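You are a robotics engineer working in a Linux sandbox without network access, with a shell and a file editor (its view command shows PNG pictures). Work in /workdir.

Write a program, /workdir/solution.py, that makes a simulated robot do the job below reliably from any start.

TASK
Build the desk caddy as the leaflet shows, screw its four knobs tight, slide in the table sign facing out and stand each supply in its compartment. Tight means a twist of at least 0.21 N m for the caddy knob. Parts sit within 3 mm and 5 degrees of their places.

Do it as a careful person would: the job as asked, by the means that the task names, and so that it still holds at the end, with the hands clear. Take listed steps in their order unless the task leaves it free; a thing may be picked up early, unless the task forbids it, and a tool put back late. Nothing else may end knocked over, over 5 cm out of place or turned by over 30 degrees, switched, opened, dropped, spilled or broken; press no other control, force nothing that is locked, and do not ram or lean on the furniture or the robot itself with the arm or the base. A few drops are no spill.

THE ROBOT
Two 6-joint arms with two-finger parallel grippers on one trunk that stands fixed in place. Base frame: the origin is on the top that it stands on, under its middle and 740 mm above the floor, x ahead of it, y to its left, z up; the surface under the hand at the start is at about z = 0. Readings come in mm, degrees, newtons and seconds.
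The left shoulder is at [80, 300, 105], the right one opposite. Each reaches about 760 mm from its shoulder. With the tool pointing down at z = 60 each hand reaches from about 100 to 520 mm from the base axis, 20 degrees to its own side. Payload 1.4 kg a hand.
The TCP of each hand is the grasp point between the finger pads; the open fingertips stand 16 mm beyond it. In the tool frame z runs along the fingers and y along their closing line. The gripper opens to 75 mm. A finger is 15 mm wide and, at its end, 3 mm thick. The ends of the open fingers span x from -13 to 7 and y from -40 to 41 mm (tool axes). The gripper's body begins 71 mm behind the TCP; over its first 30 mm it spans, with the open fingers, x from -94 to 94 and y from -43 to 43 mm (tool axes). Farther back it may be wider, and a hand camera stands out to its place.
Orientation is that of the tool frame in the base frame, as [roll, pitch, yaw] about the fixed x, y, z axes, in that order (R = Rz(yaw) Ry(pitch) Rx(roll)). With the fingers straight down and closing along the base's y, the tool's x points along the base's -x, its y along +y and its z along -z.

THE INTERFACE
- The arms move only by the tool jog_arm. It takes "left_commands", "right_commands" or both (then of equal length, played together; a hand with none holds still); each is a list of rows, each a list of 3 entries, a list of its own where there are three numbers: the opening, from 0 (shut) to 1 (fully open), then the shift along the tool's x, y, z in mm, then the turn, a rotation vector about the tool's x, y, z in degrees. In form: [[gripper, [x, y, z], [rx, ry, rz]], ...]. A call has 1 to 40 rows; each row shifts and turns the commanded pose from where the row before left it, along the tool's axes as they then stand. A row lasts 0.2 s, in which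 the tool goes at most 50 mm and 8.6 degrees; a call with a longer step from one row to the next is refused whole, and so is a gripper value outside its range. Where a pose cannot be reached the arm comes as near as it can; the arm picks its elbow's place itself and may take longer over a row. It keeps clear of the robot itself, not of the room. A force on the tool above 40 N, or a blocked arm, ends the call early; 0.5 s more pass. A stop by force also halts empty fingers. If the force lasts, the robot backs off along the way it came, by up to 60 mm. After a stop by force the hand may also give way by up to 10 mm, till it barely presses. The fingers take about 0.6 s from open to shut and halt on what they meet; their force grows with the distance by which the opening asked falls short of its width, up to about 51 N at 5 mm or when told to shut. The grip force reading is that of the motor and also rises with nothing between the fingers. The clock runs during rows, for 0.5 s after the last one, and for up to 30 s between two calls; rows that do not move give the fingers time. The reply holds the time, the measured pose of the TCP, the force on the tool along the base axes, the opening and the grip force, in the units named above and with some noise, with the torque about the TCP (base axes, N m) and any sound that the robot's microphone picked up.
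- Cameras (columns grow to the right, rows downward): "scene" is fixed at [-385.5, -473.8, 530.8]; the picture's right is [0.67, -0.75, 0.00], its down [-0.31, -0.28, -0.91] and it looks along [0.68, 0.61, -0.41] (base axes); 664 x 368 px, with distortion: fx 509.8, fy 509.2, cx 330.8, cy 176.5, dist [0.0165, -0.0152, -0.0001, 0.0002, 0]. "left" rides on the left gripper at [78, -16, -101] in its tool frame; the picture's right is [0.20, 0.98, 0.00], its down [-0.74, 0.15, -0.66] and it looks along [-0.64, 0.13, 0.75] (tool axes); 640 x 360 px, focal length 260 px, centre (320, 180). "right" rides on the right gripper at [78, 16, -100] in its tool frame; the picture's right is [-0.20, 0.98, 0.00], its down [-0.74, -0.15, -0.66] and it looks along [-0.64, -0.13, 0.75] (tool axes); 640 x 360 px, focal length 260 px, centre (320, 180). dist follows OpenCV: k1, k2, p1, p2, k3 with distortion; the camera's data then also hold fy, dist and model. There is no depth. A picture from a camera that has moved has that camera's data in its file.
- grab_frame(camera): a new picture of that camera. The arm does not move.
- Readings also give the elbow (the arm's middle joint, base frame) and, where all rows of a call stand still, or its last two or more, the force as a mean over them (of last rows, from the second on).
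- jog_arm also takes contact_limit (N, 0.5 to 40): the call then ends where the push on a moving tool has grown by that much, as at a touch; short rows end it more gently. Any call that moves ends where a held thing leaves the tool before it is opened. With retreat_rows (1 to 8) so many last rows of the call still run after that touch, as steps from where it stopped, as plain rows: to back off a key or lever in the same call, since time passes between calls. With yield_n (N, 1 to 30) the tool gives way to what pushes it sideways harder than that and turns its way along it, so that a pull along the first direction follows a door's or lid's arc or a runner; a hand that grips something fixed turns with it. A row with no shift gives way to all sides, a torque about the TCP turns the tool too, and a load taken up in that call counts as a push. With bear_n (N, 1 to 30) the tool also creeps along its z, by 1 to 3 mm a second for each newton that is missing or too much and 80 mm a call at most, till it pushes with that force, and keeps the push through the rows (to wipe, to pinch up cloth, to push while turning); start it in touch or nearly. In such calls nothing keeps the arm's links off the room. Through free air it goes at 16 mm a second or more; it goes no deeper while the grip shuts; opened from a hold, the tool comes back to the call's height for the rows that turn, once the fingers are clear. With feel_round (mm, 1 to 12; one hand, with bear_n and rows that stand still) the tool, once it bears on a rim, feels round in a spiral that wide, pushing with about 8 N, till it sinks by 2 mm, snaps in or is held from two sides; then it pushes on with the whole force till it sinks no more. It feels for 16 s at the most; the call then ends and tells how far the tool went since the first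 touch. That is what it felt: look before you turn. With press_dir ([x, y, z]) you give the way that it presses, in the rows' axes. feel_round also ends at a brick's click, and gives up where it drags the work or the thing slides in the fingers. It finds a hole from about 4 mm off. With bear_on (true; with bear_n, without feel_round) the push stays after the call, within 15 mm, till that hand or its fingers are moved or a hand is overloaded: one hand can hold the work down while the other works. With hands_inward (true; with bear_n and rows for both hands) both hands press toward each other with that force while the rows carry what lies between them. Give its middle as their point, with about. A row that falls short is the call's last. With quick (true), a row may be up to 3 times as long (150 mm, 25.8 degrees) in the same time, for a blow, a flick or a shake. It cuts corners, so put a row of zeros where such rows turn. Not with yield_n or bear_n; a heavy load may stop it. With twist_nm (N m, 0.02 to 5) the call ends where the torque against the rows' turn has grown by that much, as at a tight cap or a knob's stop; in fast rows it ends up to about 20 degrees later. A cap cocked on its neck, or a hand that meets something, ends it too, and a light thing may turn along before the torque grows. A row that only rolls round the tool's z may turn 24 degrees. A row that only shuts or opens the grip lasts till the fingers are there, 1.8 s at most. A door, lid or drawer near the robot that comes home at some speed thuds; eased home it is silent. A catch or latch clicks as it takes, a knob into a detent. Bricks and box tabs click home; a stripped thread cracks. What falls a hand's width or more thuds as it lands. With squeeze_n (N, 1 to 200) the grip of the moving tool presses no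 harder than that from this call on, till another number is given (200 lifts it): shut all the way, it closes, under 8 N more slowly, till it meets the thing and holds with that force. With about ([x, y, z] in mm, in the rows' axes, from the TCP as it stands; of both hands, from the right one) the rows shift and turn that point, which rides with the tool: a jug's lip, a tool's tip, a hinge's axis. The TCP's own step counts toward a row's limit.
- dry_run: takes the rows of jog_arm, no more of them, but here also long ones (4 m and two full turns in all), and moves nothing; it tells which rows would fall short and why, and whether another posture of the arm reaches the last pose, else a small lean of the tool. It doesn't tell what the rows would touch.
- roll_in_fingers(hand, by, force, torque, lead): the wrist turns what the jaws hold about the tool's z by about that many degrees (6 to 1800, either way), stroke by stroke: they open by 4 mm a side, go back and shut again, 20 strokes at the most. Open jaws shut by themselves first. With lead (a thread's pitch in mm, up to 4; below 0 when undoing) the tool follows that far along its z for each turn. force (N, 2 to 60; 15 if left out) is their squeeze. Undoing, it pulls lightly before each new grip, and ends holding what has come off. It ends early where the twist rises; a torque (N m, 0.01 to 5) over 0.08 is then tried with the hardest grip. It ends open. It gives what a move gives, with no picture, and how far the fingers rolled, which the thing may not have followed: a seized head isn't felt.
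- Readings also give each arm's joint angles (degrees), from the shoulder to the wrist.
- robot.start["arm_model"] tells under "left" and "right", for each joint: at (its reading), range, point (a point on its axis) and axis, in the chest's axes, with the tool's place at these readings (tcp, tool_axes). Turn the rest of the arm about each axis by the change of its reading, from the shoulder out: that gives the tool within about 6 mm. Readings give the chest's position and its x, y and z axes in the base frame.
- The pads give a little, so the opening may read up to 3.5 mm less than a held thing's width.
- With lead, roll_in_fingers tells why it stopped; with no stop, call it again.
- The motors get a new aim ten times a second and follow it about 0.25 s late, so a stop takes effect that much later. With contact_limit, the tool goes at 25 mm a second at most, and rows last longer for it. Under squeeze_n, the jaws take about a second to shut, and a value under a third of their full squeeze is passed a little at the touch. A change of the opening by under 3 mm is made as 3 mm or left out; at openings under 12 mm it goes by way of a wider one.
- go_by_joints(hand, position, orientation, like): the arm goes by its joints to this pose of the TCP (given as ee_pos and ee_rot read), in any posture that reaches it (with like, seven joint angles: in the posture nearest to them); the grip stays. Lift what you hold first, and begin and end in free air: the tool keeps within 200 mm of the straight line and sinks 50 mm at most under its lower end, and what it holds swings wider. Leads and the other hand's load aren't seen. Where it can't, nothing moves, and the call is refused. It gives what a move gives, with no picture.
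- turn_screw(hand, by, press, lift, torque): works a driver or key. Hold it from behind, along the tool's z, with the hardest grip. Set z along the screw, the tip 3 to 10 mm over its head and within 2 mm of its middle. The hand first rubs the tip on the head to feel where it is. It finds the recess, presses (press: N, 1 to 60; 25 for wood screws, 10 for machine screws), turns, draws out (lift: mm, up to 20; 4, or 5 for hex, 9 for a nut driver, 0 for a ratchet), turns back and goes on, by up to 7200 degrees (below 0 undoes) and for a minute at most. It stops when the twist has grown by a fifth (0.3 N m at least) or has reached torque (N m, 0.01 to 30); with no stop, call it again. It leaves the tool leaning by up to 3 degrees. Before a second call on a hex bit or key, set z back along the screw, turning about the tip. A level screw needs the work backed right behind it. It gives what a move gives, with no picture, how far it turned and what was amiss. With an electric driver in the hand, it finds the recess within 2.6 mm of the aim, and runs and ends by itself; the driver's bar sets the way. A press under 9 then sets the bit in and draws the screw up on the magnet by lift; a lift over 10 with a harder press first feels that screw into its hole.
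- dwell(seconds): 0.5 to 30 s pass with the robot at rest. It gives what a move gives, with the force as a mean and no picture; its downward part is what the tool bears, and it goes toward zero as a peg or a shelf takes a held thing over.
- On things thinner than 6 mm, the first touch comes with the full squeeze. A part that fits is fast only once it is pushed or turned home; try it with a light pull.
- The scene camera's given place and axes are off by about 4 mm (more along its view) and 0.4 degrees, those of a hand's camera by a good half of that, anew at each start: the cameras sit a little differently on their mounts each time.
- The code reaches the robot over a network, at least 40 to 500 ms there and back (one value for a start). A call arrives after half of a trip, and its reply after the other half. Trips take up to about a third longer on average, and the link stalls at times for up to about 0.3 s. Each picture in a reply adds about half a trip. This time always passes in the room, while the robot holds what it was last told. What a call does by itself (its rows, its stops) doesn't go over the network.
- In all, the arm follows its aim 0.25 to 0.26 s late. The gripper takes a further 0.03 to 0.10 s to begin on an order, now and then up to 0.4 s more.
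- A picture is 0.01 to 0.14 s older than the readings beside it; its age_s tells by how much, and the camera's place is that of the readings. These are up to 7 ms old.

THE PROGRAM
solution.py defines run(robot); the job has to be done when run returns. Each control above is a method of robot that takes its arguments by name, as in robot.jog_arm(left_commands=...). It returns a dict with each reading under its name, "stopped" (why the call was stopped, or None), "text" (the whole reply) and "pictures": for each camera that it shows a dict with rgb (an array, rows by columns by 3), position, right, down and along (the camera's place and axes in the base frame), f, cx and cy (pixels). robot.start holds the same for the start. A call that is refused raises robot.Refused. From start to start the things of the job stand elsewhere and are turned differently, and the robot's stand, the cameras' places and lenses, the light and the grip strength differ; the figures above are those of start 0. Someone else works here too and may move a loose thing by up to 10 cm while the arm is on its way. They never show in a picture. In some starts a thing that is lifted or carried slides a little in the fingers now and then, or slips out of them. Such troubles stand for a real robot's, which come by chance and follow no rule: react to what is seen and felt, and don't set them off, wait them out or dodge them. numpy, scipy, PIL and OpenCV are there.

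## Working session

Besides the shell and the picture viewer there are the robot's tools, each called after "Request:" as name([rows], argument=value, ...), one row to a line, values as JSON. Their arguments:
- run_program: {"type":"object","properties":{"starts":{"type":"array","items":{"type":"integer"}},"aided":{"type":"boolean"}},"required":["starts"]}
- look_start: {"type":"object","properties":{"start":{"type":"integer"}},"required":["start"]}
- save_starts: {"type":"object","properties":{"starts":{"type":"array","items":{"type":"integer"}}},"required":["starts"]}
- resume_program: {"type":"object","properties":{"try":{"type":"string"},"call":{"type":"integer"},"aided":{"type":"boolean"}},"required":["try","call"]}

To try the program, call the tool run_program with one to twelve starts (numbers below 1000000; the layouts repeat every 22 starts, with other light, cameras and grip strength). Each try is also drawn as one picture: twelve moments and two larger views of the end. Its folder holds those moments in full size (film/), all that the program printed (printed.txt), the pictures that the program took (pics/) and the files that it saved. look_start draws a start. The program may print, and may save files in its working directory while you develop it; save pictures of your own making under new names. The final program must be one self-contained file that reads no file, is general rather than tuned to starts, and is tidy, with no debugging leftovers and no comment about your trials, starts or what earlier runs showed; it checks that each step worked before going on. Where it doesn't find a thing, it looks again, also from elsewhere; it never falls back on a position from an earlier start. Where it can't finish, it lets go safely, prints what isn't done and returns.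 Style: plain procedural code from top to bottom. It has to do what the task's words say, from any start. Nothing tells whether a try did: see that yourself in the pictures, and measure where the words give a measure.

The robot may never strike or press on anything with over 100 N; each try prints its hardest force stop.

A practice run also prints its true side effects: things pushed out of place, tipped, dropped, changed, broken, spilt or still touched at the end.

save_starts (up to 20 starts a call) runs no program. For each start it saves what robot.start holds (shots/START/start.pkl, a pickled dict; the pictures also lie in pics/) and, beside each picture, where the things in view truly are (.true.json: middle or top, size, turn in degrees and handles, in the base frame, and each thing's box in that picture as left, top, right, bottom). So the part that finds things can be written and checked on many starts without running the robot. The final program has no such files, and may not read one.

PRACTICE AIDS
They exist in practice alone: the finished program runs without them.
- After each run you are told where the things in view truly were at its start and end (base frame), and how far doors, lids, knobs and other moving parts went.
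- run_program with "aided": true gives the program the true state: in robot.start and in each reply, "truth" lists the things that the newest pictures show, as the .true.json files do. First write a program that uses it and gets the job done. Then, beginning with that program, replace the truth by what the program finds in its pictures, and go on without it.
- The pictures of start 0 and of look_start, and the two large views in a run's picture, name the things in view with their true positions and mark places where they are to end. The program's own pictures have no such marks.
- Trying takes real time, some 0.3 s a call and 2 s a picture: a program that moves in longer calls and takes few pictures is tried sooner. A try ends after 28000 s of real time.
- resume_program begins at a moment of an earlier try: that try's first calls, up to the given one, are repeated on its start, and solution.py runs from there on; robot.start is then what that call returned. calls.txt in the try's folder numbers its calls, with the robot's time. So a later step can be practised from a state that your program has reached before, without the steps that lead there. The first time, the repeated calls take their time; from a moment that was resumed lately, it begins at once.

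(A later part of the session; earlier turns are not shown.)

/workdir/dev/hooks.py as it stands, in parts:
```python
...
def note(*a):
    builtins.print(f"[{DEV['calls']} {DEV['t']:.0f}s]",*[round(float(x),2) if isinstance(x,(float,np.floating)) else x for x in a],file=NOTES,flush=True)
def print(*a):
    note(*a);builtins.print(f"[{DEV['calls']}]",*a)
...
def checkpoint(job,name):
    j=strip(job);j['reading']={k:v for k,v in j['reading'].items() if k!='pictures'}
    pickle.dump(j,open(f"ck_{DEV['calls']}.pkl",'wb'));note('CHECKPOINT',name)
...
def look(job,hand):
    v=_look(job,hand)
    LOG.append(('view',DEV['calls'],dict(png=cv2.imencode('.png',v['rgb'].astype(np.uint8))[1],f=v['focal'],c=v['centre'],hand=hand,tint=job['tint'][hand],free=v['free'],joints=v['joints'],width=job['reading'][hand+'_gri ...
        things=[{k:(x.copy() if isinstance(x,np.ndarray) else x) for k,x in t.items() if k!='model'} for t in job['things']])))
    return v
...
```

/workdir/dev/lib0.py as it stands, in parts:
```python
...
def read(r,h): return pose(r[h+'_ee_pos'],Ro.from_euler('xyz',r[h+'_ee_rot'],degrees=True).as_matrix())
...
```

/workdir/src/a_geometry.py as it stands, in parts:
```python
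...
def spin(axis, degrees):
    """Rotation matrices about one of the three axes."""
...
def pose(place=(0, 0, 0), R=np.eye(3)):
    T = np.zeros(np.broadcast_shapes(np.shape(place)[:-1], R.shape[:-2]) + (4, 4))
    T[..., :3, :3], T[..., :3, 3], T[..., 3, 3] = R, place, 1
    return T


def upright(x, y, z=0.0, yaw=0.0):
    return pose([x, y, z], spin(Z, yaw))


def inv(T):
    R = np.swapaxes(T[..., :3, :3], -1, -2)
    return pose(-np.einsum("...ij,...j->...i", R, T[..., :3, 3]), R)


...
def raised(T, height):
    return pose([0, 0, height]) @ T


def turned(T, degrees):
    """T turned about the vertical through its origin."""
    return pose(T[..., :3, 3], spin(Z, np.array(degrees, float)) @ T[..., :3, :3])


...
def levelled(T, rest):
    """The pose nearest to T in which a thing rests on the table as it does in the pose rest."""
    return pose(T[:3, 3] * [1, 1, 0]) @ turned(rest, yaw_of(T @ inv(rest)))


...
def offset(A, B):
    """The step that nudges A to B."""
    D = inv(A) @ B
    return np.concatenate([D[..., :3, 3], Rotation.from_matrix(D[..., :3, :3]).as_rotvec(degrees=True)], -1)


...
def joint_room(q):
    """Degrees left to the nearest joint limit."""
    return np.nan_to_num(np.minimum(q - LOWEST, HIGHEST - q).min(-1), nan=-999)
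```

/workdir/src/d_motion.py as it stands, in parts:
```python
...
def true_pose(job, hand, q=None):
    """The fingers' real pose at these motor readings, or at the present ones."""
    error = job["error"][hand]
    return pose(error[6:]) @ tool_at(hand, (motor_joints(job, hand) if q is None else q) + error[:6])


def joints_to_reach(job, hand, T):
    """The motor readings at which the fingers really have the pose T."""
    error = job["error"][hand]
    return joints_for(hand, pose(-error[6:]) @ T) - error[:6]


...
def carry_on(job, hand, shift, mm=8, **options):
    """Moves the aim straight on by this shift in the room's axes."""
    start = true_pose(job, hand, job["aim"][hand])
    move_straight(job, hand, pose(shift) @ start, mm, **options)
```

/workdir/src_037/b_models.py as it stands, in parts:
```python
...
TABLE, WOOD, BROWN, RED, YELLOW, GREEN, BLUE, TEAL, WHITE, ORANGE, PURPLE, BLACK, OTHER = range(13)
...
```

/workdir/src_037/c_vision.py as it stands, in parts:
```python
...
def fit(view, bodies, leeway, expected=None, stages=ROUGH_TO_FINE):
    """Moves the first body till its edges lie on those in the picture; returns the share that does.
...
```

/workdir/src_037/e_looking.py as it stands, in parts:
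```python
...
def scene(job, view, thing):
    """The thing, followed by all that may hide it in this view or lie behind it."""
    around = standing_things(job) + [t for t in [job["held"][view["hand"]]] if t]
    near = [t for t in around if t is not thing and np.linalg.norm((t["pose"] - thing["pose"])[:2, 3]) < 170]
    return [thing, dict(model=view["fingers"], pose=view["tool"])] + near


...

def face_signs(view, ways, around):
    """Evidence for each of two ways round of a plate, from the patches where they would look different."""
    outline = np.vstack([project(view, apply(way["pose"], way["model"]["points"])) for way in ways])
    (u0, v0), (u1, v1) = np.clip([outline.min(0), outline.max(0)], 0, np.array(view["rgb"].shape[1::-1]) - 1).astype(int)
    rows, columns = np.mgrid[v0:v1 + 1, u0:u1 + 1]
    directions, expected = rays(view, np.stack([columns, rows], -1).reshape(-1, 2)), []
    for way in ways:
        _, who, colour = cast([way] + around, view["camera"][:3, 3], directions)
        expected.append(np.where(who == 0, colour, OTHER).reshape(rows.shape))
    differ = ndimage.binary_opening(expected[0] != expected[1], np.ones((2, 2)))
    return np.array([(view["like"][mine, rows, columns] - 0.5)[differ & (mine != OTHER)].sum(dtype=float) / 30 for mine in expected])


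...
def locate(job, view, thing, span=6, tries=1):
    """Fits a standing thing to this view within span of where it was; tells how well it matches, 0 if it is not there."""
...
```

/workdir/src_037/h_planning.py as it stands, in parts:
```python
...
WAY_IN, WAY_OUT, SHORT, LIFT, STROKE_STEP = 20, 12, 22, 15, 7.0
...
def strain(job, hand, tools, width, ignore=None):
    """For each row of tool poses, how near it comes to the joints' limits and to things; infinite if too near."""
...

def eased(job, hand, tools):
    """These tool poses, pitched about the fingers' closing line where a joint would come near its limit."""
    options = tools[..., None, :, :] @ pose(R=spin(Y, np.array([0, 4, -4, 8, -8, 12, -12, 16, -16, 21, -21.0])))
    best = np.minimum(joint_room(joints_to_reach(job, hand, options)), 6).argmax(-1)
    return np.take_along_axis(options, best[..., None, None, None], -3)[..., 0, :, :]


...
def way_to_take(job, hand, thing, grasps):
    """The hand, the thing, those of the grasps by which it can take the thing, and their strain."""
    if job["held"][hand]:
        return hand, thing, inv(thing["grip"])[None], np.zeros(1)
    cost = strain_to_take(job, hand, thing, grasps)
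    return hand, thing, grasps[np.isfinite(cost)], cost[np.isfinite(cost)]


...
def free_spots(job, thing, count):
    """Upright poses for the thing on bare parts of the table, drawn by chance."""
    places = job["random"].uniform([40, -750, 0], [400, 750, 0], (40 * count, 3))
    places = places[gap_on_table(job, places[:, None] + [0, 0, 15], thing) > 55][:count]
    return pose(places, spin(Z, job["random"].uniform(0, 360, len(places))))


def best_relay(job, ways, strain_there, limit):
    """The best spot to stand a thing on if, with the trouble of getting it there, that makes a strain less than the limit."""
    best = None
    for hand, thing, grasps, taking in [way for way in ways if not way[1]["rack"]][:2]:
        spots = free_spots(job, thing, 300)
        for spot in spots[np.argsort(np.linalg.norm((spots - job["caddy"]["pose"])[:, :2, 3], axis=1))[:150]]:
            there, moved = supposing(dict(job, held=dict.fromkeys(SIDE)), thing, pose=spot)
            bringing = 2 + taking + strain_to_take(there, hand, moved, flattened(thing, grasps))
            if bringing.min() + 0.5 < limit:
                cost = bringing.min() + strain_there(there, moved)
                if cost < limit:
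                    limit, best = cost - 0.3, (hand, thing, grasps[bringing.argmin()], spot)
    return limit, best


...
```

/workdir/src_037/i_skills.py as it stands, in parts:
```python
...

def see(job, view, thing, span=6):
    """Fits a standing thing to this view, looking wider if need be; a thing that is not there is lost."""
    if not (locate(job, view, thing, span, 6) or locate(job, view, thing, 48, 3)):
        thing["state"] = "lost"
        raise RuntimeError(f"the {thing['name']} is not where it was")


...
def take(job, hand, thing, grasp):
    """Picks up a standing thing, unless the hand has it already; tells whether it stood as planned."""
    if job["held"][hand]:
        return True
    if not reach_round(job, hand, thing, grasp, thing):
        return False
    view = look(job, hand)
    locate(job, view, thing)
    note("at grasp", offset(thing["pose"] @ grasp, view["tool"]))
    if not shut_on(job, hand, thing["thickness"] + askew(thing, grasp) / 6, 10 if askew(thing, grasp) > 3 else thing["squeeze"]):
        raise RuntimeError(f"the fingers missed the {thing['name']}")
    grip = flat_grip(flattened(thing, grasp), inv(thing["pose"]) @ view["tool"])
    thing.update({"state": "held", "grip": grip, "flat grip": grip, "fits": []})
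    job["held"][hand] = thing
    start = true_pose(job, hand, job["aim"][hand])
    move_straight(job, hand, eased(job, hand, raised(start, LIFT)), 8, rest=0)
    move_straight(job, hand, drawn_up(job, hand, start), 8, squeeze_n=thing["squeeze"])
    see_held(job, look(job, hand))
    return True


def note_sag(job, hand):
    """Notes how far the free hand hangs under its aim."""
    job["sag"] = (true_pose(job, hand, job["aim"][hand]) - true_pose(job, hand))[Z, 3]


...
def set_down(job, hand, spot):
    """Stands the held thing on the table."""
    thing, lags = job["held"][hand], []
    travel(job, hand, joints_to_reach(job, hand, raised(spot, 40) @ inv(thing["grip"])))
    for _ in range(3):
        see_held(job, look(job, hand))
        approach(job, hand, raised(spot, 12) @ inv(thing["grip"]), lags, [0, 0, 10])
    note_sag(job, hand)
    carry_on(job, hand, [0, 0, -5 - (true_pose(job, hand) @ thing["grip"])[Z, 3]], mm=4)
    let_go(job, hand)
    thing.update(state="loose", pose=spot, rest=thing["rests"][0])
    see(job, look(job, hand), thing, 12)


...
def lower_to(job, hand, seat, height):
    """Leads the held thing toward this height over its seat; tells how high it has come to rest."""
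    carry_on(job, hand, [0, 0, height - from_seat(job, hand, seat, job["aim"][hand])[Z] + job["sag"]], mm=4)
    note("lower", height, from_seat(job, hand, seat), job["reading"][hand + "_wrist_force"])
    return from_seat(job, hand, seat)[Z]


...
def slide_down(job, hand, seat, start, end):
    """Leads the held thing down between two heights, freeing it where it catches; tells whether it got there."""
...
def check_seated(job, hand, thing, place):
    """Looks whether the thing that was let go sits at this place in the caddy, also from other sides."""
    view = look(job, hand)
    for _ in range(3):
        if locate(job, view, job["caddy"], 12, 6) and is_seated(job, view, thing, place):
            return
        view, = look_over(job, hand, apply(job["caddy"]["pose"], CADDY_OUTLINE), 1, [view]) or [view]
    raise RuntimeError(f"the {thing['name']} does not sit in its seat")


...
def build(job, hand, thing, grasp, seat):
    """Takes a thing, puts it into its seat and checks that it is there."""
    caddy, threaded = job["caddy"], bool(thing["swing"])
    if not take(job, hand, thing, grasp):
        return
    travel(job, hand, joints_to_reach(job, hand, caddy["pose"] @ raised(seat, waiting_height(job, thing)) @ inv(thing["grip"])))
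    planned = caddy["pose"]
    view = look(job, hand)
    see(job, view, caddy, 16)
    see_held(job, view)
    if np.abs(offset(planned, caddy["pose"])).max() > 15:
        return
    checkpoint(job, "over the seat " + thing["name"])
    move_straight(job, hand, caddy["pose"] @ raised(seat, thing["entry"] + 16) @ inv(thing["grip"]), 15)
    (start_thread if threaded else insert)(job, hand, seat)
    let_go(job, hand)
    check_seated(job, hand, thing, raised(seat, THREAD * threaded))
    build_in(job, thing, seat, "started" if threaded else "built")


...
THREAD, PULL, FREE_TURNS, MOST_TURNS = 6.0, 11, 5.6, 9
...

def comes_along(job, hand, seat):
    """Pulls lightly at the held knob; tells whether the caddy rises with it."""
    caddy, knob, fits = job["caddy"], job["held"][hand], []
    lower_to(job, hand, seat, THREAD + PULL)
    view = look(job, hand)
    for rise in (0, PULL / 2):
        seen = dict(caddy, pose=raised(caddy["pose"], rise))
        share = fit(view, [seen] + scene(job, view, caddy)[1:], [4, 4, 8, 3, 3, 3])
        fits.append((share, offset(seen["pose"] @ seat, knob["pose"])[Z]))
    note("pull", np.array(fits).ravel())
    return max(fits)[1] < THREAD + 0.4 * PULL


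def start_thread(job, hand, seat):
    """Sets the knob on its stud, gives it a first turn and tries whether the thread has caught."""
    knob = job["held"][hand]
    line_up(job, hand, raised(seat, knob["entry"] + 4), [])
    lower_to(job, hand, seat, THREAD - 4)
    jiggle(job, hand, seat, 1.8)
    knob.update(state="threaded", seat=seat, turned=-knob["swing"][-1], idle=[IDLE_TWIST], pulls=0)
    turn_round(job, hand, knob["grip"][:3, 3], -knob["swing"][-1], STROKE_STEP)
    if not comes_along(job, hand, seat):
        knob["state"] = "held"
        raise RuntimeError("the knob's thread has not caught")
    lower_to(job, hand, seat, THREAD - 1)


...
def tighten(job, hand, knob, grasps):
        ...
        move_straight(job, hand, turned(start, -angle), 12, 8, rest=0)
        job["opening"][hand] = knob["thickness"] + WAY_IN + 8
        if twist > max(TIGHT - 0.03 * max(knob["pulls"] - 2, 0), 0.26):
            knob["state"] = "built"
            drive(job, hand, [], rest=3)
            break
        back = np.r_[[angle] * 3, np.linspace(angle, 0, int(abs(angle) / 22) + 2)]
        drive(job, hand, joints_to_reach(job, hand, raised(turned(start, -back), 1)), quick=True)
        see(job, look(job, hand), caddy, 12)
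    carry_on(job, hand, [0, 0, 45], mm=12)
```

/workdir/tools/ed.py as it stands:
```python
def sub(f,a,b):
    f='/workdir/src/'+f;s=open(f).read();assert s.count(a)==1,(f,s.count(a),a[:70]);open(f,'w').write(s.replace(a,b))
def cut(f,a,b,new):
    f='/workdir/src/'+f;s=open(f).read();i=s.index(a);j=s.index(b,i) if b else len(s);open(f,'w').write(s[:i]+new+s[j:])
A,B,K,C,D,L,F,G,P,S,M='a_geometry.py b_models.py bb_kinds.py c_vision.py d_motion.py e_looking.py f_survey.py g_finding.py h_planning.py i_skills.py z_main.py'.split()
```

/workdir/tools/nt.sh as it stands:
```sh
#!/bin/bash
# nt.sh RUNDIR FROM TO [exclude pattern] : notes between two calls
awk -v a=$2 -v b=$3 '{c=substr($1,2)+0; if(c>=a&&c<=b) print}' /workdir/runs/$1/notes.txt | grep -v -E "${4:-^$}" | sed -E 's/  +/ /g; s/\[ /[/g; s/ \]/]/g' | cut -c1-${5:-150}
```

View /workdir/v/v2.png

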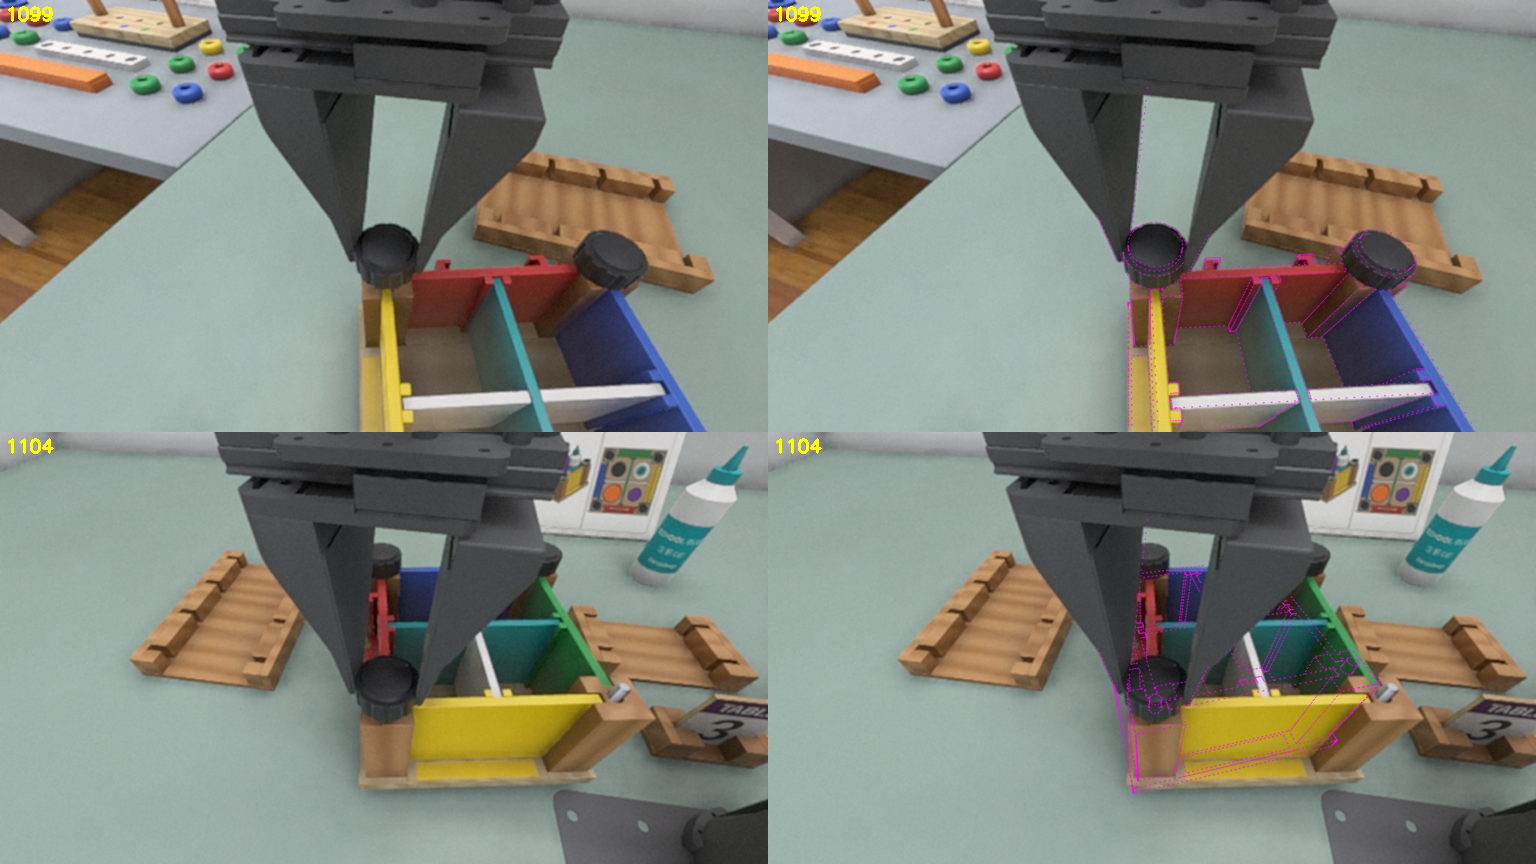

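```bash
cd /workdir && python3 - <<'EOF'
import pickle,numpy as np,collections
R=pickle.load(open('/workdir/v/f1b.pkl','rb'))+pickle.load(open('/workdir/v/f1a.pkl','rb'))
G=collections.defaultdict(list)
for r in R: G[r[0],r[2]].append(r)
for k,g in G.items():
    if any(min(r[6],10*r[8])<-.3 for r in g):
        print(k)
        for r in g: print('     ',r[1],r[3],np.round(r[4:],2))
EOF
```

```text
('032_start123', 'yellow wall')
      10 far [3.1026e+02 7.0000e-02 3.0000e-02 1.1000e-01 1.0000e-01]
      78 far [3.3719e+02 1.4500e+00 1.6600e+00 3.0000e-02 5.0000e-02]
      80 far [3.4867e+02 5.7000e-01 4.3000e-01 1.5000e-01 1.4000e-01]
      82 far [3.798e+02 7.600e-01 7.600e-01 3.000e-02 3.000e-02]
      41 far [4.0239e+02 1.7900e+00 1.6100e+00 5.0000e-02 8.0000e-02]
      65 far [4.3168e+02 6.0000e-02 0.0000e+00 1.4000e-01 1.3000e-01]
      284 near [2.1461e+02 4.7800e+00 3.4200e+00 1.6000e-01 1.7000e-01]
      286 near [1.8056e+02 7.8100e+00 5.3000e+00 1.6000e-01 1.6000e-01]
      288 near [ 1.7978e+02  8.3200e+00  5.1900e+00 -6.0000e-02 -6.0000e-02]
      290 near [1.6355e+02 1.0590e+01 5.3900e+00 5.0000e-02 5.0000e-02]
      293 near [1.7698e+02 9.2700e+00 5.4000e+00 5.0000e-02 6.0000e-02]
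      322 near [ 2.2427e+02  2.0000e-01 -9.0000e-02  1.4000e-01  1.3000e-01]
      324 near [1.8778e+02 6.0000e-01 5.1000e-01 1.5000e-01 1.3000e-01]
      326 near [1.889e+02 4.000e-01 3.100e-01 8.000e-02 7.000e-02]
      328 near [ 1.6956e+02 -9.7000e-01 -8.2000e-01  1.5000e-01  1.3000e-01]
      331 near [1.8351e+02 1.2600e+00 1.2100e+00 1.3000e-01 1.2000e-01]
      356 near [2.2345e+02 2.8700e+00 2.9200e+00 1.2000e-01 1.4000e-01]
      358 near [1.907e+02 4.890e+00 4.620e+00 3.000e-02 6.000e-02]
      360 near [1.8995e+02 4.3700e+00 4.6400e+00 1.1000e-01 1.3000e-01]
      362 near [1.7129e+02 6.2900e+00 5.6200e+00 8.0000e-02 9.0000e-02]
('037_start221', 'yellow wall')
      123 far [ 3.7433e+02 -1.0000e-02  9.1000e-01  2.2000e-01  9.0000e-02]
      99 far [3.1258e+02 1.6600e+00 1.7100e+00 2.1000e-01 1.6000e-01]
      17 far [ 4.1049e+02 -2.3000e-01 -2.9000e-01  9.0000e-02  9.0000e-02]
      20 far [4.4866e+02 7.4000e-01 2.0000e-02 2.5000e-01 2.3000e-01]
      61 far [3.9652e+02 1.3200e+00 1.2800e+00 2.0000e-02 3.0000e-02]
      52 far [4.7661e+02 7.9000e-01 0.0000e+00 1.9000e-01 2.0000e-01]
      323 near [2.2111e+02 1.1000e-01 2.4000e-01 1.1000e-01 1.3000e-01]
      326 near [ 1.8762e+02 -1.8800e+00 -9.0000e-02  1.8000e-01  1.8000e-01]
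      328 near [ 1.6844e+02 -7.0000e-01 -4.9000e-01  1.1000e-01  1.0000e-01]
      332 near [1.9134e+02 9.4000e-01 7.6000e-01 1.0000e-01 9.0000e-02]
      404 near [210.85   2.35   2.41   0.25   0.25]
      407 near [1.7867e+02 1.9600e+00 1.8300e+00 1.7000e-01 1.6000e-01]
      409 near [1.7867e+02 1.0970e+01 4.5500e+00 1.6000e-01 1.6000e-01]
      411 near [177.74   4.35   2.5    0.21   0.2 ]
      414 near [157.85   5.92   2.84   0.47   0.39]
('037_start221', 'green wall')
      64 far [ 3.0763e+02 -9.3000e-01  1.3700e+00 -1.4000e-01 -1.4000e-01]
      99 far [310.36   5.05   3.01   0.33   0.35]
      17 far [4.2714e+02 2.3000e-01 2.2000e-01 1.2000e-01 1.2000e-01]
      61 far [4.0245e+02 1.1900e+00 1.1600e+00 2.0000e-01 1.3000e-01]
      20 far [4.7966e+02 0.0000e+00 0.0000e+00 7.0000e-02 6.0000e-02]
      79 far [4.7842e+02 2.9000e-01 2.9000e-01 1.5000e-01 1.2000e-01]
      404 near [ 2.1975e+02 -2.2100e+00  2.5600e+00  1.1000e-01  7.0000e-02]
      407 near [ 1.8949e+02 -4.8200e+00  2.9600e+00  1.7000e-01  8.0000e-02]
      409 near [ 1.8672e+02 -4.7100e+00  3.5000e+00  2.1000e-01  1.0000e-01]
      411 near [ 1.8762e+02 -5.6600e+00  3.1400e+00  1.6000e-01  7.0000e-02]
      414 near [ 1.6751e+02 -2.0900e+00  3.3700e+00  1.6000e-01  9.0000e-02]
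      418 near [1.9068e+02 3.1300e+00 3.2100e+00 1.4000e-01 1.0000e-01]
      455 near [2.1005e+02 1.2900e+00 5.7000e+00 2.5000e-01 1.6000e-01]
      458 near [1.7927e+02 5.2700e+00 7.1900e+00 1.9000e-01 1.4000e-01]
      460 near [1.5835e+02 7.2700e+00 7.1700e+00 2.4000e-01 1.5000e-01]
('037_start238', 'yellow wall')
      130 far [3.0169e+02 7.7400e+00 2.3400e+00 2.9000e-01 4.3000e-01]
      20 far [3.6772e+02 1.6900e+00 1.7400e+00 1.3000e-01 1.3000e-01]
      78 far [4.2238e+02 7.0000e-01 7.5000e-01 1.2000e-01 1.4000e-01]
      26 far [3.8908e+02 1.3000e+00 8.5000e-01 1.6000e-01 1.9000e-01]
      81 far [ 4.3572e+02 -3.2000e-01 -5.0000e-02  7.0000e-02  8.0000e-02]
      35 far [4.0212e+02 1.0500e+00 1.1300e+00 1.1000e-01 1.1000e-01]
      478 near [ 2.1742e+02  4.7200e+00  3.5900e+00 -5.0000e-02 -3.0000e-02]
      481 near [ 1.8447e+02  5.3900e+00  5.3600e+00 -7.0000e-02 -4.0000e-02]
      483 near [1.8272e+02 6.0300e+00 5.4700e+00 6.0000e-02 8.0000e-02]
      486 near [1.6286e+02 9.3600e+00 7.3600e+00 6.0000e-02 9.0000e-02]
('032_start110', 'table sign')
      29 far [ 3.4677e+02  6.8600e+00  7.1500e+00 -1.0000e-02  2.8000e-01]
      65 far [ 3.2449e+02 -2.8100e+00 -9.4000e-01 -2.9000e-01 -4.1000e-01]
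      63 far [3.5832e+02 2.2900e+00 0.0000e+00 3.0000e-02 3.1000e-01]
      20 far [4.108e+02 2.808e+01 2.767e+01 1.400e-01 7.400e-01]
      14 far [ 3.8025e+02 -1.8000e-01  0.0000e+00 -4.8000e-01 -5.1000e-01]
      73 far [323.2   22.93  33.18   0.48   0.7 ]
      911 near [2.108e+02 1.425e+01 1.436e+01 1.000e-02 2.900e-01]
      914 near [2.0804e+02 1.2800e+00 2.7800e+00 1.4000e-01 1.3000e-01]
      916 near [1.9013e+02 1.5700e+00 2.8700e+00 5.0000e-02 5.0000e-02]
      918 near [1.9049e+02 3.4700e+00 4.7800e+00 1.1000e-01 1.4000e-01]
      925 near [1.7328e+02 5.4600e+00 6.2900e+00 8.0000e-02 1.4000e-01]
('032_start111', 'yellow wall')
      62 far [3.0913e+02 3.8500e+00 2.7000e+00 1.2000e-01 1.6000e-01]
      76 far [2.8572e+02 1.9200e+00 2.6100e+00 2.1000e-01 2.2000e-01]
      57 far [3.913e+02 4.300e-01 2.300e-01 1.900e-01 1.800e-01]
      78 far [3.9943e+02 2.2000e-01 2.4000e-01 6.0000e-02 5.0000e-02]
      12 far [ 4.5474e+02 -1.4000e-01  0.0000e+00  2.0000e-01  1.7000e-01]
      39 far [ 4.0674e+02  1.5300e+00  8.5000e-01  3.0000e-02 -0.0000e+00]
      224 near [ 2.2699e+02 -5.0000e-02  9.0000e-02  8.0000e-02  9.0000e-02]
      226 near [ 1.9144e+02 -3.0000e-01 -1.9000e-01  1.2000e-01  1.2000e-01]
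      228 near [175.01  -0.69  -0.34   0.19   0.19]
      231 near [1.8708e+02 3.0000e-01 1.4000e-01 9.0000e-02 9.0000e-02]
      378 near [ 2.0939e+02  5.1000e-01 -6.4000e-01  1.0000e-01  8.0000e-02]
      380 near [ 1.7207e+02  3.3000e-01 -1.8000e+00  5.0000e-02  3.0000e-02]
      386 near [1.5468e+02 2.4300e+00 2.0000e-02 9.0000e-02 7.0000e-02]
('032_start111', 'green wall')
      62 far [3.1473e+02 1.9400e+00 1.8400e+00 1.4000e-01 1.1000e-01]
      41 far [ 3.1568e+02  3.7000e-01  1.5000e+00  2.0000e-02 -1.0000e-02]
      10 far [4.2984e+02 3.9000e-01 3.9000e-01 4.0000e-02 6.0000e-02]
      57 far [4.2378e+02 0.0000e+00 0.0000e+00 9.0000e-02 8.0000e-02]
      78 far [4.0863e+02 7.4000e-01 7.4000e-01 8.0000e-02 6.0000e-02]
      39 far [4.1239e+02 1.2100e+00 1.2600e+00 1.0000e-01 9.0000e-02]
      378 near [ 2.162e+02  1.650e+00  1.740e+00 -0.000e+00  1.000e-02]
      380 near [ 1.7723e+02  1.8400e+00  1.8400e+00 -2.0000e-02 -1.0000e-02]
      386 near [ 1.5817e+02 -5.9900e+00  9.3000e-01 -2.4000e-01 -1.5000e-01]
      389 near [1.6653e+02 2.0700e+00 2.0200e+00 3.0000e-02 3.0000e-02]
      672 near [2.2033e+02 1.8100e+00 5.4700e+00 1.8000e-01 1.4000e-01]
      674 near [1.8585e+02 6.2800e+00 6.5100e+00 1.4000e-01 1.4000e-01]
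      679 near [1.6633e+02 6.3800e+00 7.0500e+00 1.6000e-01 1.4000e-01]
('032_start111', 'blue wall')
      62 far [ 3.0941e+02 -3.9000e-01 -4.2000e-01  5.0000e-02  4.0000e-02]
      76 far [ 2.924e+02 -2.500e-01 -1.000e-02  1.200e-01  5.000e-02]
      12 far [4.2525e+02 2.0000e-02 6.0000e-02 6.0000e-02 5.0000e-02]
      78 far [3.9413e+02 1.0300e+00 1.1800e+00 1.7000e-01 1.3000e-01]
      39 far [4.0682e+02 3.6000e-01 5.7000e-01 2.1000e-01 2.1000e-01]
      33 far [4.5261e+02 0.0000e+00 0.0000e+00 4.0000e-02 0.0000e+00]
      224 near [2.1966e+02 2.1600e+00 4.3200e+00 1.6000e-01 1.1000e-01]
      226 near [1.832e+02 2.050e+00 5.320e+00 2.100e-01 1.400e-01]
      228 near [1.684e+02 2.010e+00 6.270e+00 1.800e-01 1.000e-01]
('032_start113', 'yellow wall')
      22 far [ 3.1894e+02 -6.3900e+00 -6.6000e-01  1.9000e-01  1.0000e-02]
      10 far [3.25e+02 4.00e-02 4.00e-02 7.00e-02 7.00e-02]
      78 far [2.9671e+02 8.9000e-01 8.5000e-01 2.1000e-01 2.1000e-01]
      84 far [3.0302e+02 8.2000e-01 8.9000e-01 9.0000e-02 8.0000e-02]
      73 far [ 6.021e+02 -7.000e-02 -7.000e-02  1.100e-01  9.000e-02]
      67 far [5.8012e+02 4.8000e-01 2.9000e-01 1.5000e-01 2.0000e-01]
      286 near [2.2361e+02 2.5400e+00 2.6400e+00 2.1000e-01 2.1000e-01]
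      288 near [1.8786e+02 3.3100e+00 3.3400e+00 1.8000e-01 1.6000e-01]
      290 near [1.7062e+02 3.6500e+00 3.5600e+00 1.8000e-01 1.7000e-01]
      293 near [1.8705e+02 3.8800e+00 3.7500e+00 1.4000e-01 1.4000e-01]
      316 near [2.2574e+02 4.8700e+00 3.2800e+00 1.9000e-01 2.0000e-01]
      318 near [188.     6.02   4.41   0.21   0.2 ]
      320 near [191.16   5.95   3.98   0.2    0.2 ]
      322 near [169.85  14.25   5.97   0.26   0.26]
      325 near [1.8125e+02 7.4700e+00 5.3000e+00 1.5000e-01 1.7000e-01]
      347 near [2.214e+02 6.060e+00 4.740e+00 1.100e-01 1.500e-01]
      350 near [2.2119e+02 6.3800e+00 2.5700e+00 6.0000e-02 5.0000e-02]
      352 near [1.869e+02 8.430e+00 4.730e+00 1.400e-01 1.100e-01]
      354 near [1.8712e+02 7.6200e+00 4.2000e+00 1.8000e-01 1.5000e-01]
      356 near [169.45   3.35   5.95   0.38   0.33]
('037_start227', 'yellow wall')
      85 far [ 2.7528e+02  3.7000e-01  3.9000e-01 -6.0000e-02 -6.0000e-02]
      102 far [3.2598e+02 5.6000e-01 7.3000e-01 1.9000e-01 2.1000e-01]
      17 far [ 3.7229e+02 -6.0000e-01  9.5000e-01 -1.4000e-01 -1.6000e-01]
      123 far [ 3.787e+02  3.400e-01  3.400e-01 -8.000e-02 -7.000e-02]
      35 far [ 3.6451e+02 -8.2000e-01 -6.9000e-01  3.0000e-02 -1.0000e-02]
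      82 far [ 4.5436e+02 -7.6000e-01 -7.6000e-01 -2.0000e-01 -2.3000e-01]
      319 near [ 2.1943e+02  2.3000e-01  2.7000e-01 -1.3000e-01 -1.2000e-01]
      322 near [ 1.851e+02  4.500e-01  7.400e-01 -1.400e-01 -1.300e-01]
      324 near [ 1.878e+02  6.800e-01  7.600e-01 -9.000e-02 -9.000e-02]
      326 near [ 1.6652e+02  3.8000e-01  9.4000e-01 -1.7000e-01 -1.6000e-01]
      330 near [ 1.8969e+02 -4.9000e-01 -4.9000e-01 -5.0000e-02 -5.0000e-02]
      391 near [ 2.136e+02 -1.300e-01 -4.000e-02 -1.800e-01 -1.800e-01]
      394 near [ 1.7896e+02  1.2700e+00  9.0000e-01 -1.3000e-01 -1.3000e-01]
      396 near [ 1.7945e+02  1.0000e-01  1.2000e-01 -1.4000e-01 -1.4000e-01]
      398 near [ 1.5822e+02  6.1000e-01  6.4000e-01 -1.7000e-01 -1.5000e-01]
```

```bash
cd /workdir && cat > /tmp/e2.py <<'EOF'
exec(open('/workdir/tools/ed.py').read())
# facing
sub(L,'''def face_signs(view, ways, around):
    """Evidence for each of two ways round of a plate, from the patches where they would look different."""
''','''def face_signs(view, fits, around):
    """Evidence for each of two ways round of a plate: how well each fits, and the patches where they would look different."""
    matches = np.array([seen["match"] for seen in fits])
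    best = fits[matches.argmax()]
    ways = [dict(best, pose=best["pose"] @ upright(0, 0, 0, 180 * (seen is not best))) for seen in fits]
''')
sub(L,'''    return np.array([(view["like"][mine, rows, columns] - 0.5)[differ & (mine != OTHER)].sum(dtype=float) / 30 for mine in expected])''',
'''    return 15 * matches + [(view["like"][mine, rows, columns] - 0.5)[differ & (mine != OTHER)].sum(dtype=float) / 30 for mine in expected]''')
# pitching about the plate's foot
sub(P,'''def eased(job, hand, tools):
    """These tool poses, pitched about the fingers' closing line where a joint would come near its limit."""
    options = tools[..., None, :, :] @ pose(R=spin(Y, np.array([0, 4, -4, 8, -8, 12, -12, 16, -16, 21, -21.0])))
    best = np.minimum(joint_room(joints_to_reach(job, hand, options)), 6).argmax(-1)
''','''def eased(job, hand, tools, pivot=np.zeros(3), room=6):
    """These tool poses, pitched about a pivot in the pads' plane where a joint would have less than this room."""
    options = tools[..., None, :, :] @ pose(pivot, spin(Y, np.array([0, 4, -4, 8, -8, 12, -12, 16, -16, 21, -21.0]))) @ pose(-pivot)
    best = np.minimum(joint_room(joints_to_reach(job, hand, options)), room).argmax(-1)
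''')
sub(S,'eased(job, hand, raised(start, LIFT)), 8, rest=0)','eased(job, hand, raised(start, LIFT), grip[:3, 3], -1), 8, rest=0)')
sub(S,'''    thing.update({"state": "held", "grip": grip, "flat grip": grip, "fits": []})''','''    thing.update({"state": "held", "grip": grip, "flat grip": grip, "fits": [], "taken at": thing["pose"], "tries": 0})''')
# seeing
sub(S,'''def see(job, view, thing, span=6):
    """Fits a standing thing to this view, looking wider if need be; a thing that is not there is lost."""
    if not (locate(job, view, thing, span, 6) or locate(job, view, thing, 48, 3)):
''','''def shows(job, view, thing, span):
    """Fits a standing thing to this view, looking wider if need be; tells whether it is there."""
    return locate(job, view, thing, span, 6) or locate(job, view, thing, 48, 3)


def see(job, view, thing, span=6):
    if not shows(job, view, thing, span):
''')
sub(S,'if locate(job, view, job["caddy"], 12, 6) and is_seated','if shows(job, view, job["caddy"], 12) and is_seated')
# re-racking
sub(S,'''    """Stands the held thing on the table."""''','''    """Stands the held thing on the table, or back in its rack."""''')
sub(S,'''raised(spot, 12) @ inv(thing["grip"]), lags, [0, 0, 10])
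    note_sag(job, hand)
    carry_on(job, hand, [0, 0, -5 - (true_pose(job, hand) @ thing["grip"])[Z, 3]], mm=4)
''','''raised(spot, 12 + 6 * thing["rack"]) @ inv(thing["grip"]), lags, [0, 0, 10])
    note_sag(job, hand)
    if not thing["rack"]:
        carry_on(job, hand, [0, 0, -5 - (true_pose(job, hand) @ thing["grip"])[Z, 3]], mm=4)
    elif not slide_down(job, hand, inv(job["caddy"]["pose"]) @ spot, 18, 0):
        raise RuntimeError(f"the {thing['name']} does not go back into its rack")
''')
sub(S,'''    checkpoint(job, "over the seat " + thing["name"])
''','''    checkpoint(job, "over the seat " + thing["name"])
    thing["tries"] += 1
''')
sub(P,'''        return hand, thing, inv(thing["grip"])[None], np.zeros(1)''','''        return hand, thing, inv(thing["grip"])[None], np.full(1, 2.0 * thing["tries"])''')
sub(P,'''    """The hand, the thing, those of the grasps by which it can take the thing, and their strain."""''','''    """The hand, the thing, those of the grasps by which it can take the thing, and their strain.

    The grasp in which a thing is held counts as the harder the more often it has failed.
    """''')
sub(P,'''    """Upright poses for the thing on bare parts of the table, drawn by chance."""
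''','''    """Upright poses for the thing: in its rack, or on bare parts of the table, drawn by chance."""
    if thing["rack"]:
        return turned(levelled(thing["taken at"], thing["rest"]), [0, 180])
''')
sub(P,'''[way for way in ways if not way[1]["rack"]][:2]:''','''[way for way in ways if job["held"][way[0]] or not way[1]["rack"]][:2]:''')
sub(P,'''bringing = 2 + taking + strain_to_take''','''bringing = 2 + taking * (not job["held"][hand]) + strain_to_take''')
# pull test
cut(S,'def comes_along(','def start_thread(','''def comes_along(job, hand, seat):
    """Pulls lightly at the held knob; tells whether the caddy rises with it, or at least is not seen to stay."""
    caddy, knob = job["caddy"], job["held"][hand]
    for pull in (PULL, 2 * PULL):
        lower_to(job, hand, seat, THREAD + pull)
        view, fits = look(job, hand), []
        for rise in (0, pull / 2):
            seen = dict(caddy, pose=raised(caddy["pose"], rise))
            share = fit(view, [seen] + scene(job, view, caddy)[1:], [4, 4, 8, 3, 3, 3])
            fits.append((share, offset(seen["pose"] @ seat, knob["pose"])[Z]))
        note("pull", np.array(fits).ravel())
        if max(fits)[0] < 0.45 or max(fits)[1] < THREAD + pull / 2:
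            return True
    return False


''')
sub(S,'''        see(job, look(job, hand), caddy, 12)
    carry_on(job, hand, [0, 0, 45], mm=12)''','''        see(job, look(job, hand), caddy, 12)
    carry_on(job, hand, [0, 0, 45], mm=12)
    see(job, look(job, hand), caddy, 12)''')
EOF
python3 /tmp/e2.py; tools/nt.sh 037_start221 1470 1625 'signs|lag|in hand|locate' 140 | head -90
```

```text
[1470 2518s] CHECKPOINT before glue stick
[1470 2518s] direct glue stick 3.14
[1470 2518s] choice build right glue stick 3.14 30.0 [25. -25.] -15.0
[1474 2549s] reach miss [3.36 -0.71 -30.16 0.06 -0.2 0.05]
[1476 2552s] reach miss [1.91 1.29 -4.15 0.12 0.26 0.08]
[1477 2554s] settle [0.18 -0.89 -0.07 0.24 0.12 0.25]
[1478 2554s] at grasp [-0.38 -0.62 0.94 0.38 0.23 0.33]
[1479 2558s] width 29.2 30.0
[1485 2564s] CHECKPOINT over the seat glue stick
[1488 2570s] line up miss [-2.16 2.57 -3.08 0.02 1.26 0.01]
[1490 2572s] line up miss [-1.3 -0.69 2.61 -0.19 0.04 -0.02]
[1492 2575s] line up miss [-0.95 -0.41 -0.01 -0.3 0.3 0.24]
[1493 2577s] lower 55 [-0.84 0.4 56.23 0.24 0.14 0.1] [-1.0, 0.3, 1.2]
[1494 2579s] lower 44.17 [-0.01 0.14 45.35 0.18 -0.05 0.09] [-0.8, 1.2, 1.3]
[1495 2580s] lower 35.33 [-1.33 0.02 37.24 0.16 0.03 0.04] [-1.8, 1.4, 1.0]
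[1496 2582s] lower 26.5 [-0.79 -0.59 27.96 0.26 0.05 0.05] [0.1, -0.6, 1.4]
[1497 2584s] lower 17.67 [-1.12 -1. 19.25 0.16 0.03 -0.06] [-1.3, -0.3, 0.5]
[1498 2585s] lower 8.83 [-0.75 -0.9 9.86 0.16 0.03 0.04] [-1.1, 0.8, 1.5]
[1499 2587s] lower -3.0 [-1.03 -2.81 3.38 -0.3 -0.24 -0.06] [-0.4, 0.9, 4.0]
[1500 2589s] jiggle [1.66 -4.44 3.83 -0.82 -0.7 0.03]
[1501 2592s] jiggle [1.9 -5.46 3.86 -1.1 -0.84 0.18]
[1502 2594s] jiggle [2.78 -5.33 3.88 -1.14 -1.11 0.03]
[1503 2599s] lower 74 [-1.43 -1.63 73.71 -0.07 0.61 0.3] [0.7, 0.3, -2.9]
[1505 2601s] line up miss [0.53 0.43 1.25 0.22 -0.58 0.21]
[1506 2603s] lower 55 [-0.11 0.56 55.33 0.21 -0.49 0.16] [-0.9, 0.9, 2.5]
[1507 2605s] lower 44.17 [0.5 0.44 45.35 0.15 -0.68 0.16] [-2.3, 1.3, 1.2]
[1508 2606s] lower 35.33 [0.8 -0.62 36.88 0.16 -0.77 0.11] [-0.7, 0.2, 1.1]
[1509 2608s] lower 26.5 [0.35 -0.77 28.97 0.16 -0.77 0.01] [-0.4, 1.1, 0.9]
[1510 2610s] lower 17.67 [0.3 -0.78 19.37 0.16 -0.77 0.01] [-0.9, 0.9, 1.7]
[1511 2611s] lower 8.83 [0.4 -0.67 10.88 0.16 -0.77 0.11] [-0.4, -0.1, 1.6]
[1512 2613s] lower -3.0 [2.32 -1.61 4.15 -0.05 -1.26 0.05] [-0.8, 0.2, 3.9]
[1513 2615s] jiggle [5.07 -4.75 4.16 -0.85 -1.86 -0.01]
[1514 2618s] jiggle [5.66 -5.77 4.13 -0.89 -2.21 -0.11]
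[1515 2620s] jiggle [6.31 -5.58 4.25 -0.85 -2.38 -0.21]
[1516 2625s] lower 74 [-1.14 -2.79 74.16 -0.1 -0.55 0.16] [-0.9, -0.5, -3.2]
[1518 2627s] line up miss [1.58 -2.17 1.98 -0.2 0.12 0.04]
[1520 2630s] line up miss [0.3 -0.58 0.84 0.14 0.19 0.06]
[1521 2632s] lower 55 [0.04 -0.77 55.13 0.13 0.28 0.01] [-0.7, 1.7, 0.9]
[1522 2634s] lower 44.17 [0.23 -0.07 45.75 0.06 0.08 0.] [-1.1, 1.3, 1.8]
[1523 2635s] lower 35.33 [1.69 -0. 37.17 0.1 -0.09 0.] [-0.7, 1.0, 1.8]
[1524 2637s] lower 26.5 [0.1 -1.45 28.08 0.08 -0. -0.15] [-0.8, 1.1, 2.5]
[1525 2638s] lower 17.67 [0.62 -1.47 19.09 0.09 -0.09 -0.1] [-0.5, 1.0, 1.4]
[1526 2640s] lower 8.83 [0.68 -1. 9.88 0.1 -0.09 -0.1] [-0.8, 0.4, 1.0]
[1527 2641s] lower -3.0 [4.91 -2.3 3.32 -0.13 -1.02 -0.11] [-1.1, 1.0, 4.2]
[1528 2644s] jiggle [5.49 -3.76 3.94 -0.68 -1.31 -0.12]
[1529 2646s] jiggle [6.08 -4.83 3.7 -0.73 -1.58 -0.07]
[1530 2649s] jiggle [6.74 -5.03 3.61 -0.83 -1.6 0.03]
[1531 2654s] lower 74 [-0.94 -2.64 73.43 -0.05 0.6 0.01] [-0.9, -1.3, -4.5]
[1533 2656s] line up miss [1.24 -0.7 2.16 -0.15 -0.32 0.04]
[1535 2658s] line up miss [1.08 -0.92 0.72 0.15 0.11 -0.14]
[1537 2661s] line up miss [-0.22 0.02 1.75 0.55 -2. 0.09]
[1539 2664s] line up miss [-0.04 -0.64 -2.08 -0.22 1.62 -0.39]
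[1541 2666s] line up miss [0.61 -0.04 0.91 -0.27 0.19 -0.13]
[1542 2669s] lower 55 [-1.57 1.1 52.19 0.28 0.48 -0.21] [-1.7, 0.5, -2.2]
[1543 2670s] lower 44.17 [-0.09 -0.04 44.34 0.25 0.12 -0.22] [-1.0, 1.7, 1.8]
[1544 2672s] lower 35.33 [0.45 -0.14 36.86 0.19 -0.08 -0.22] [-0.6, 0.5, 1.1]
[1545 2673s] lower 26.5 [1.04 -0.3 27.96 0.19 -0.08 -0.22] [-1.0, 0.0, 1.2]
[1546 2675s] lower 17.67 [0.32 -0.11 19.46 0.19 -0.08 -0.22] [-2.0, 1.4, 1.7]
[1547 2676s] lower 8.83 [-0. -0.16 10.06 0.19 -0.08 -0.22] [-1.6, 0.5, 2.2]
[1548 2678s] lower -3.0 [5.54 -1.93 3.43 -0.37 -1.35 -0.09] [-0.2, 2.4, 4.4]
[1549 2680s] jiggle [6.08 -3.88 3.99 -0.76 -1.51 0.26]
[1550 2683s] jiggle [6.37 -5.44 3.61 -0.94 -1.63 0.01]
[1551 2686s] jiggle [6.15 -5.47 3.61 -0.94 -1.63 0.01]
[1552 2691s] lower 74 [-1.47 -2.25 72.62 -0.17 0.57 0.18] [-1.4, 0.0, -3.4]
[1554 2692s] line up miss [1.41 0.65 0.93 0.62 -0.82 0.11]
[1556 2695s] line up miss [0.99 -0.66 0.54 -0.38 0.03 0.18]
[1557 2697s] lower 55 [0.56 -0.7 54.93 -0.39 0.11 0.13] [-0.3, 1.7, 2.0]
[1558 2699s] lower 44.17 [1.08 -0.5 44.54 -0.37 0.03 0.18] [-0.9, 0.0, 0.0]
[1559 2700s] lower 35.33 [1.8 -0.66 36.96 -0.34 -0.14 0.18] [-0.6, 1.0, 1.5]
[1560 2702s] lower 26.5 [2.09 -0.32 27.05 -0.36 -0.06 0.23] [-0.1, 0.6, 0.5]
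[1561 2704s] lower 17.67 [1.83 -0.17 18.34 -0.36 -0.06 0.23] [0.1, 1.3, 1.5]
[1562 2705s] lower 8.83 [1.83 -0.39 9.66 -0.34 -0.14 0.18] [-0.4, 0.2, 0.9]
[1563 2707s] lower -3.0 [6.49 -2.33 3.62 -0.71 -1.28 0.17] [-0.7, 1.3, 2.8]
[1564 2709s] jiggle [6.41 -2.77 3.6 -0.71 -1.28 -0.13]
[1565 2712s] jiggle [7.1 -3.83 3.51 -1.02 -1.26 0.02]
[1566 2714s] jiggle [7.8 -4.57 3.37 -1.15 -1.64 0.02]
[1567 2719s] lower 74 [0.09 -1.51 73.22 -0.28 0.49 0.23] [1.3, -1.1, -4.3]
[1569 2721s] line up miss [-0.37 -0.53 2.13 -0.35 0.18 -0.09]
[1570 2724s] lower 55 [0.06 -0.24 55.93 -0.33 0.09 -0.14] [-0.1, 1.1, 1.6]
[1571 2725s] lower 44.17 [-0.42 -0.39 45.15 -0.39 -0.1 -0.14] [-1.2, 0.7, 1.3]
[1572 2727s] lower 35.33 [-1.7 -0.46 36.05 -0.39 -0.1 -0.14] [0.0, 1.2, 1.9]
[1573 2728s] lower 26.5 [-1.15 -0.38 27.65 -0.39 -0.1 -0.14] [0.4, 0.8, 1.5]
[1574 2730s] lower 17.67 [-2.03 -0.24 18.21 -0.36 0.26 -0.14] [-1.0, -0.3, 0.7]
[1575 2731s] lower 8.83 [-0.81 -0.75 9.76 -0.39 -0.1 -0.14] [-0.9, 0.7, 1.7]
[1576 2733s] lower -3.0 [5.93 -2.21 4.43 -0.83 -1.43 -0.25] [0.1, 0.8, 4.1]
[1577 2736s] jiggle [6.24 -4.12 4.67 -1.31 -1.6 -0.31]
[1578 2738s] jiggle [6.44 -4.8 4.6 -1.51 -1.65 0.09]
[1579 2741s] jiggle [5.74 -4.77 4.31 -1.3 -1.69 -0.05]
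[1580 2746s] lower 74 [-4.11 -2.01 72.98 -0.72 0.9 0.26] [-0.2, -1.3, -3.2]
[1582 2748s] line up miss [1.51 1.47 0.55 0.21 -1.01 -0.25]
```

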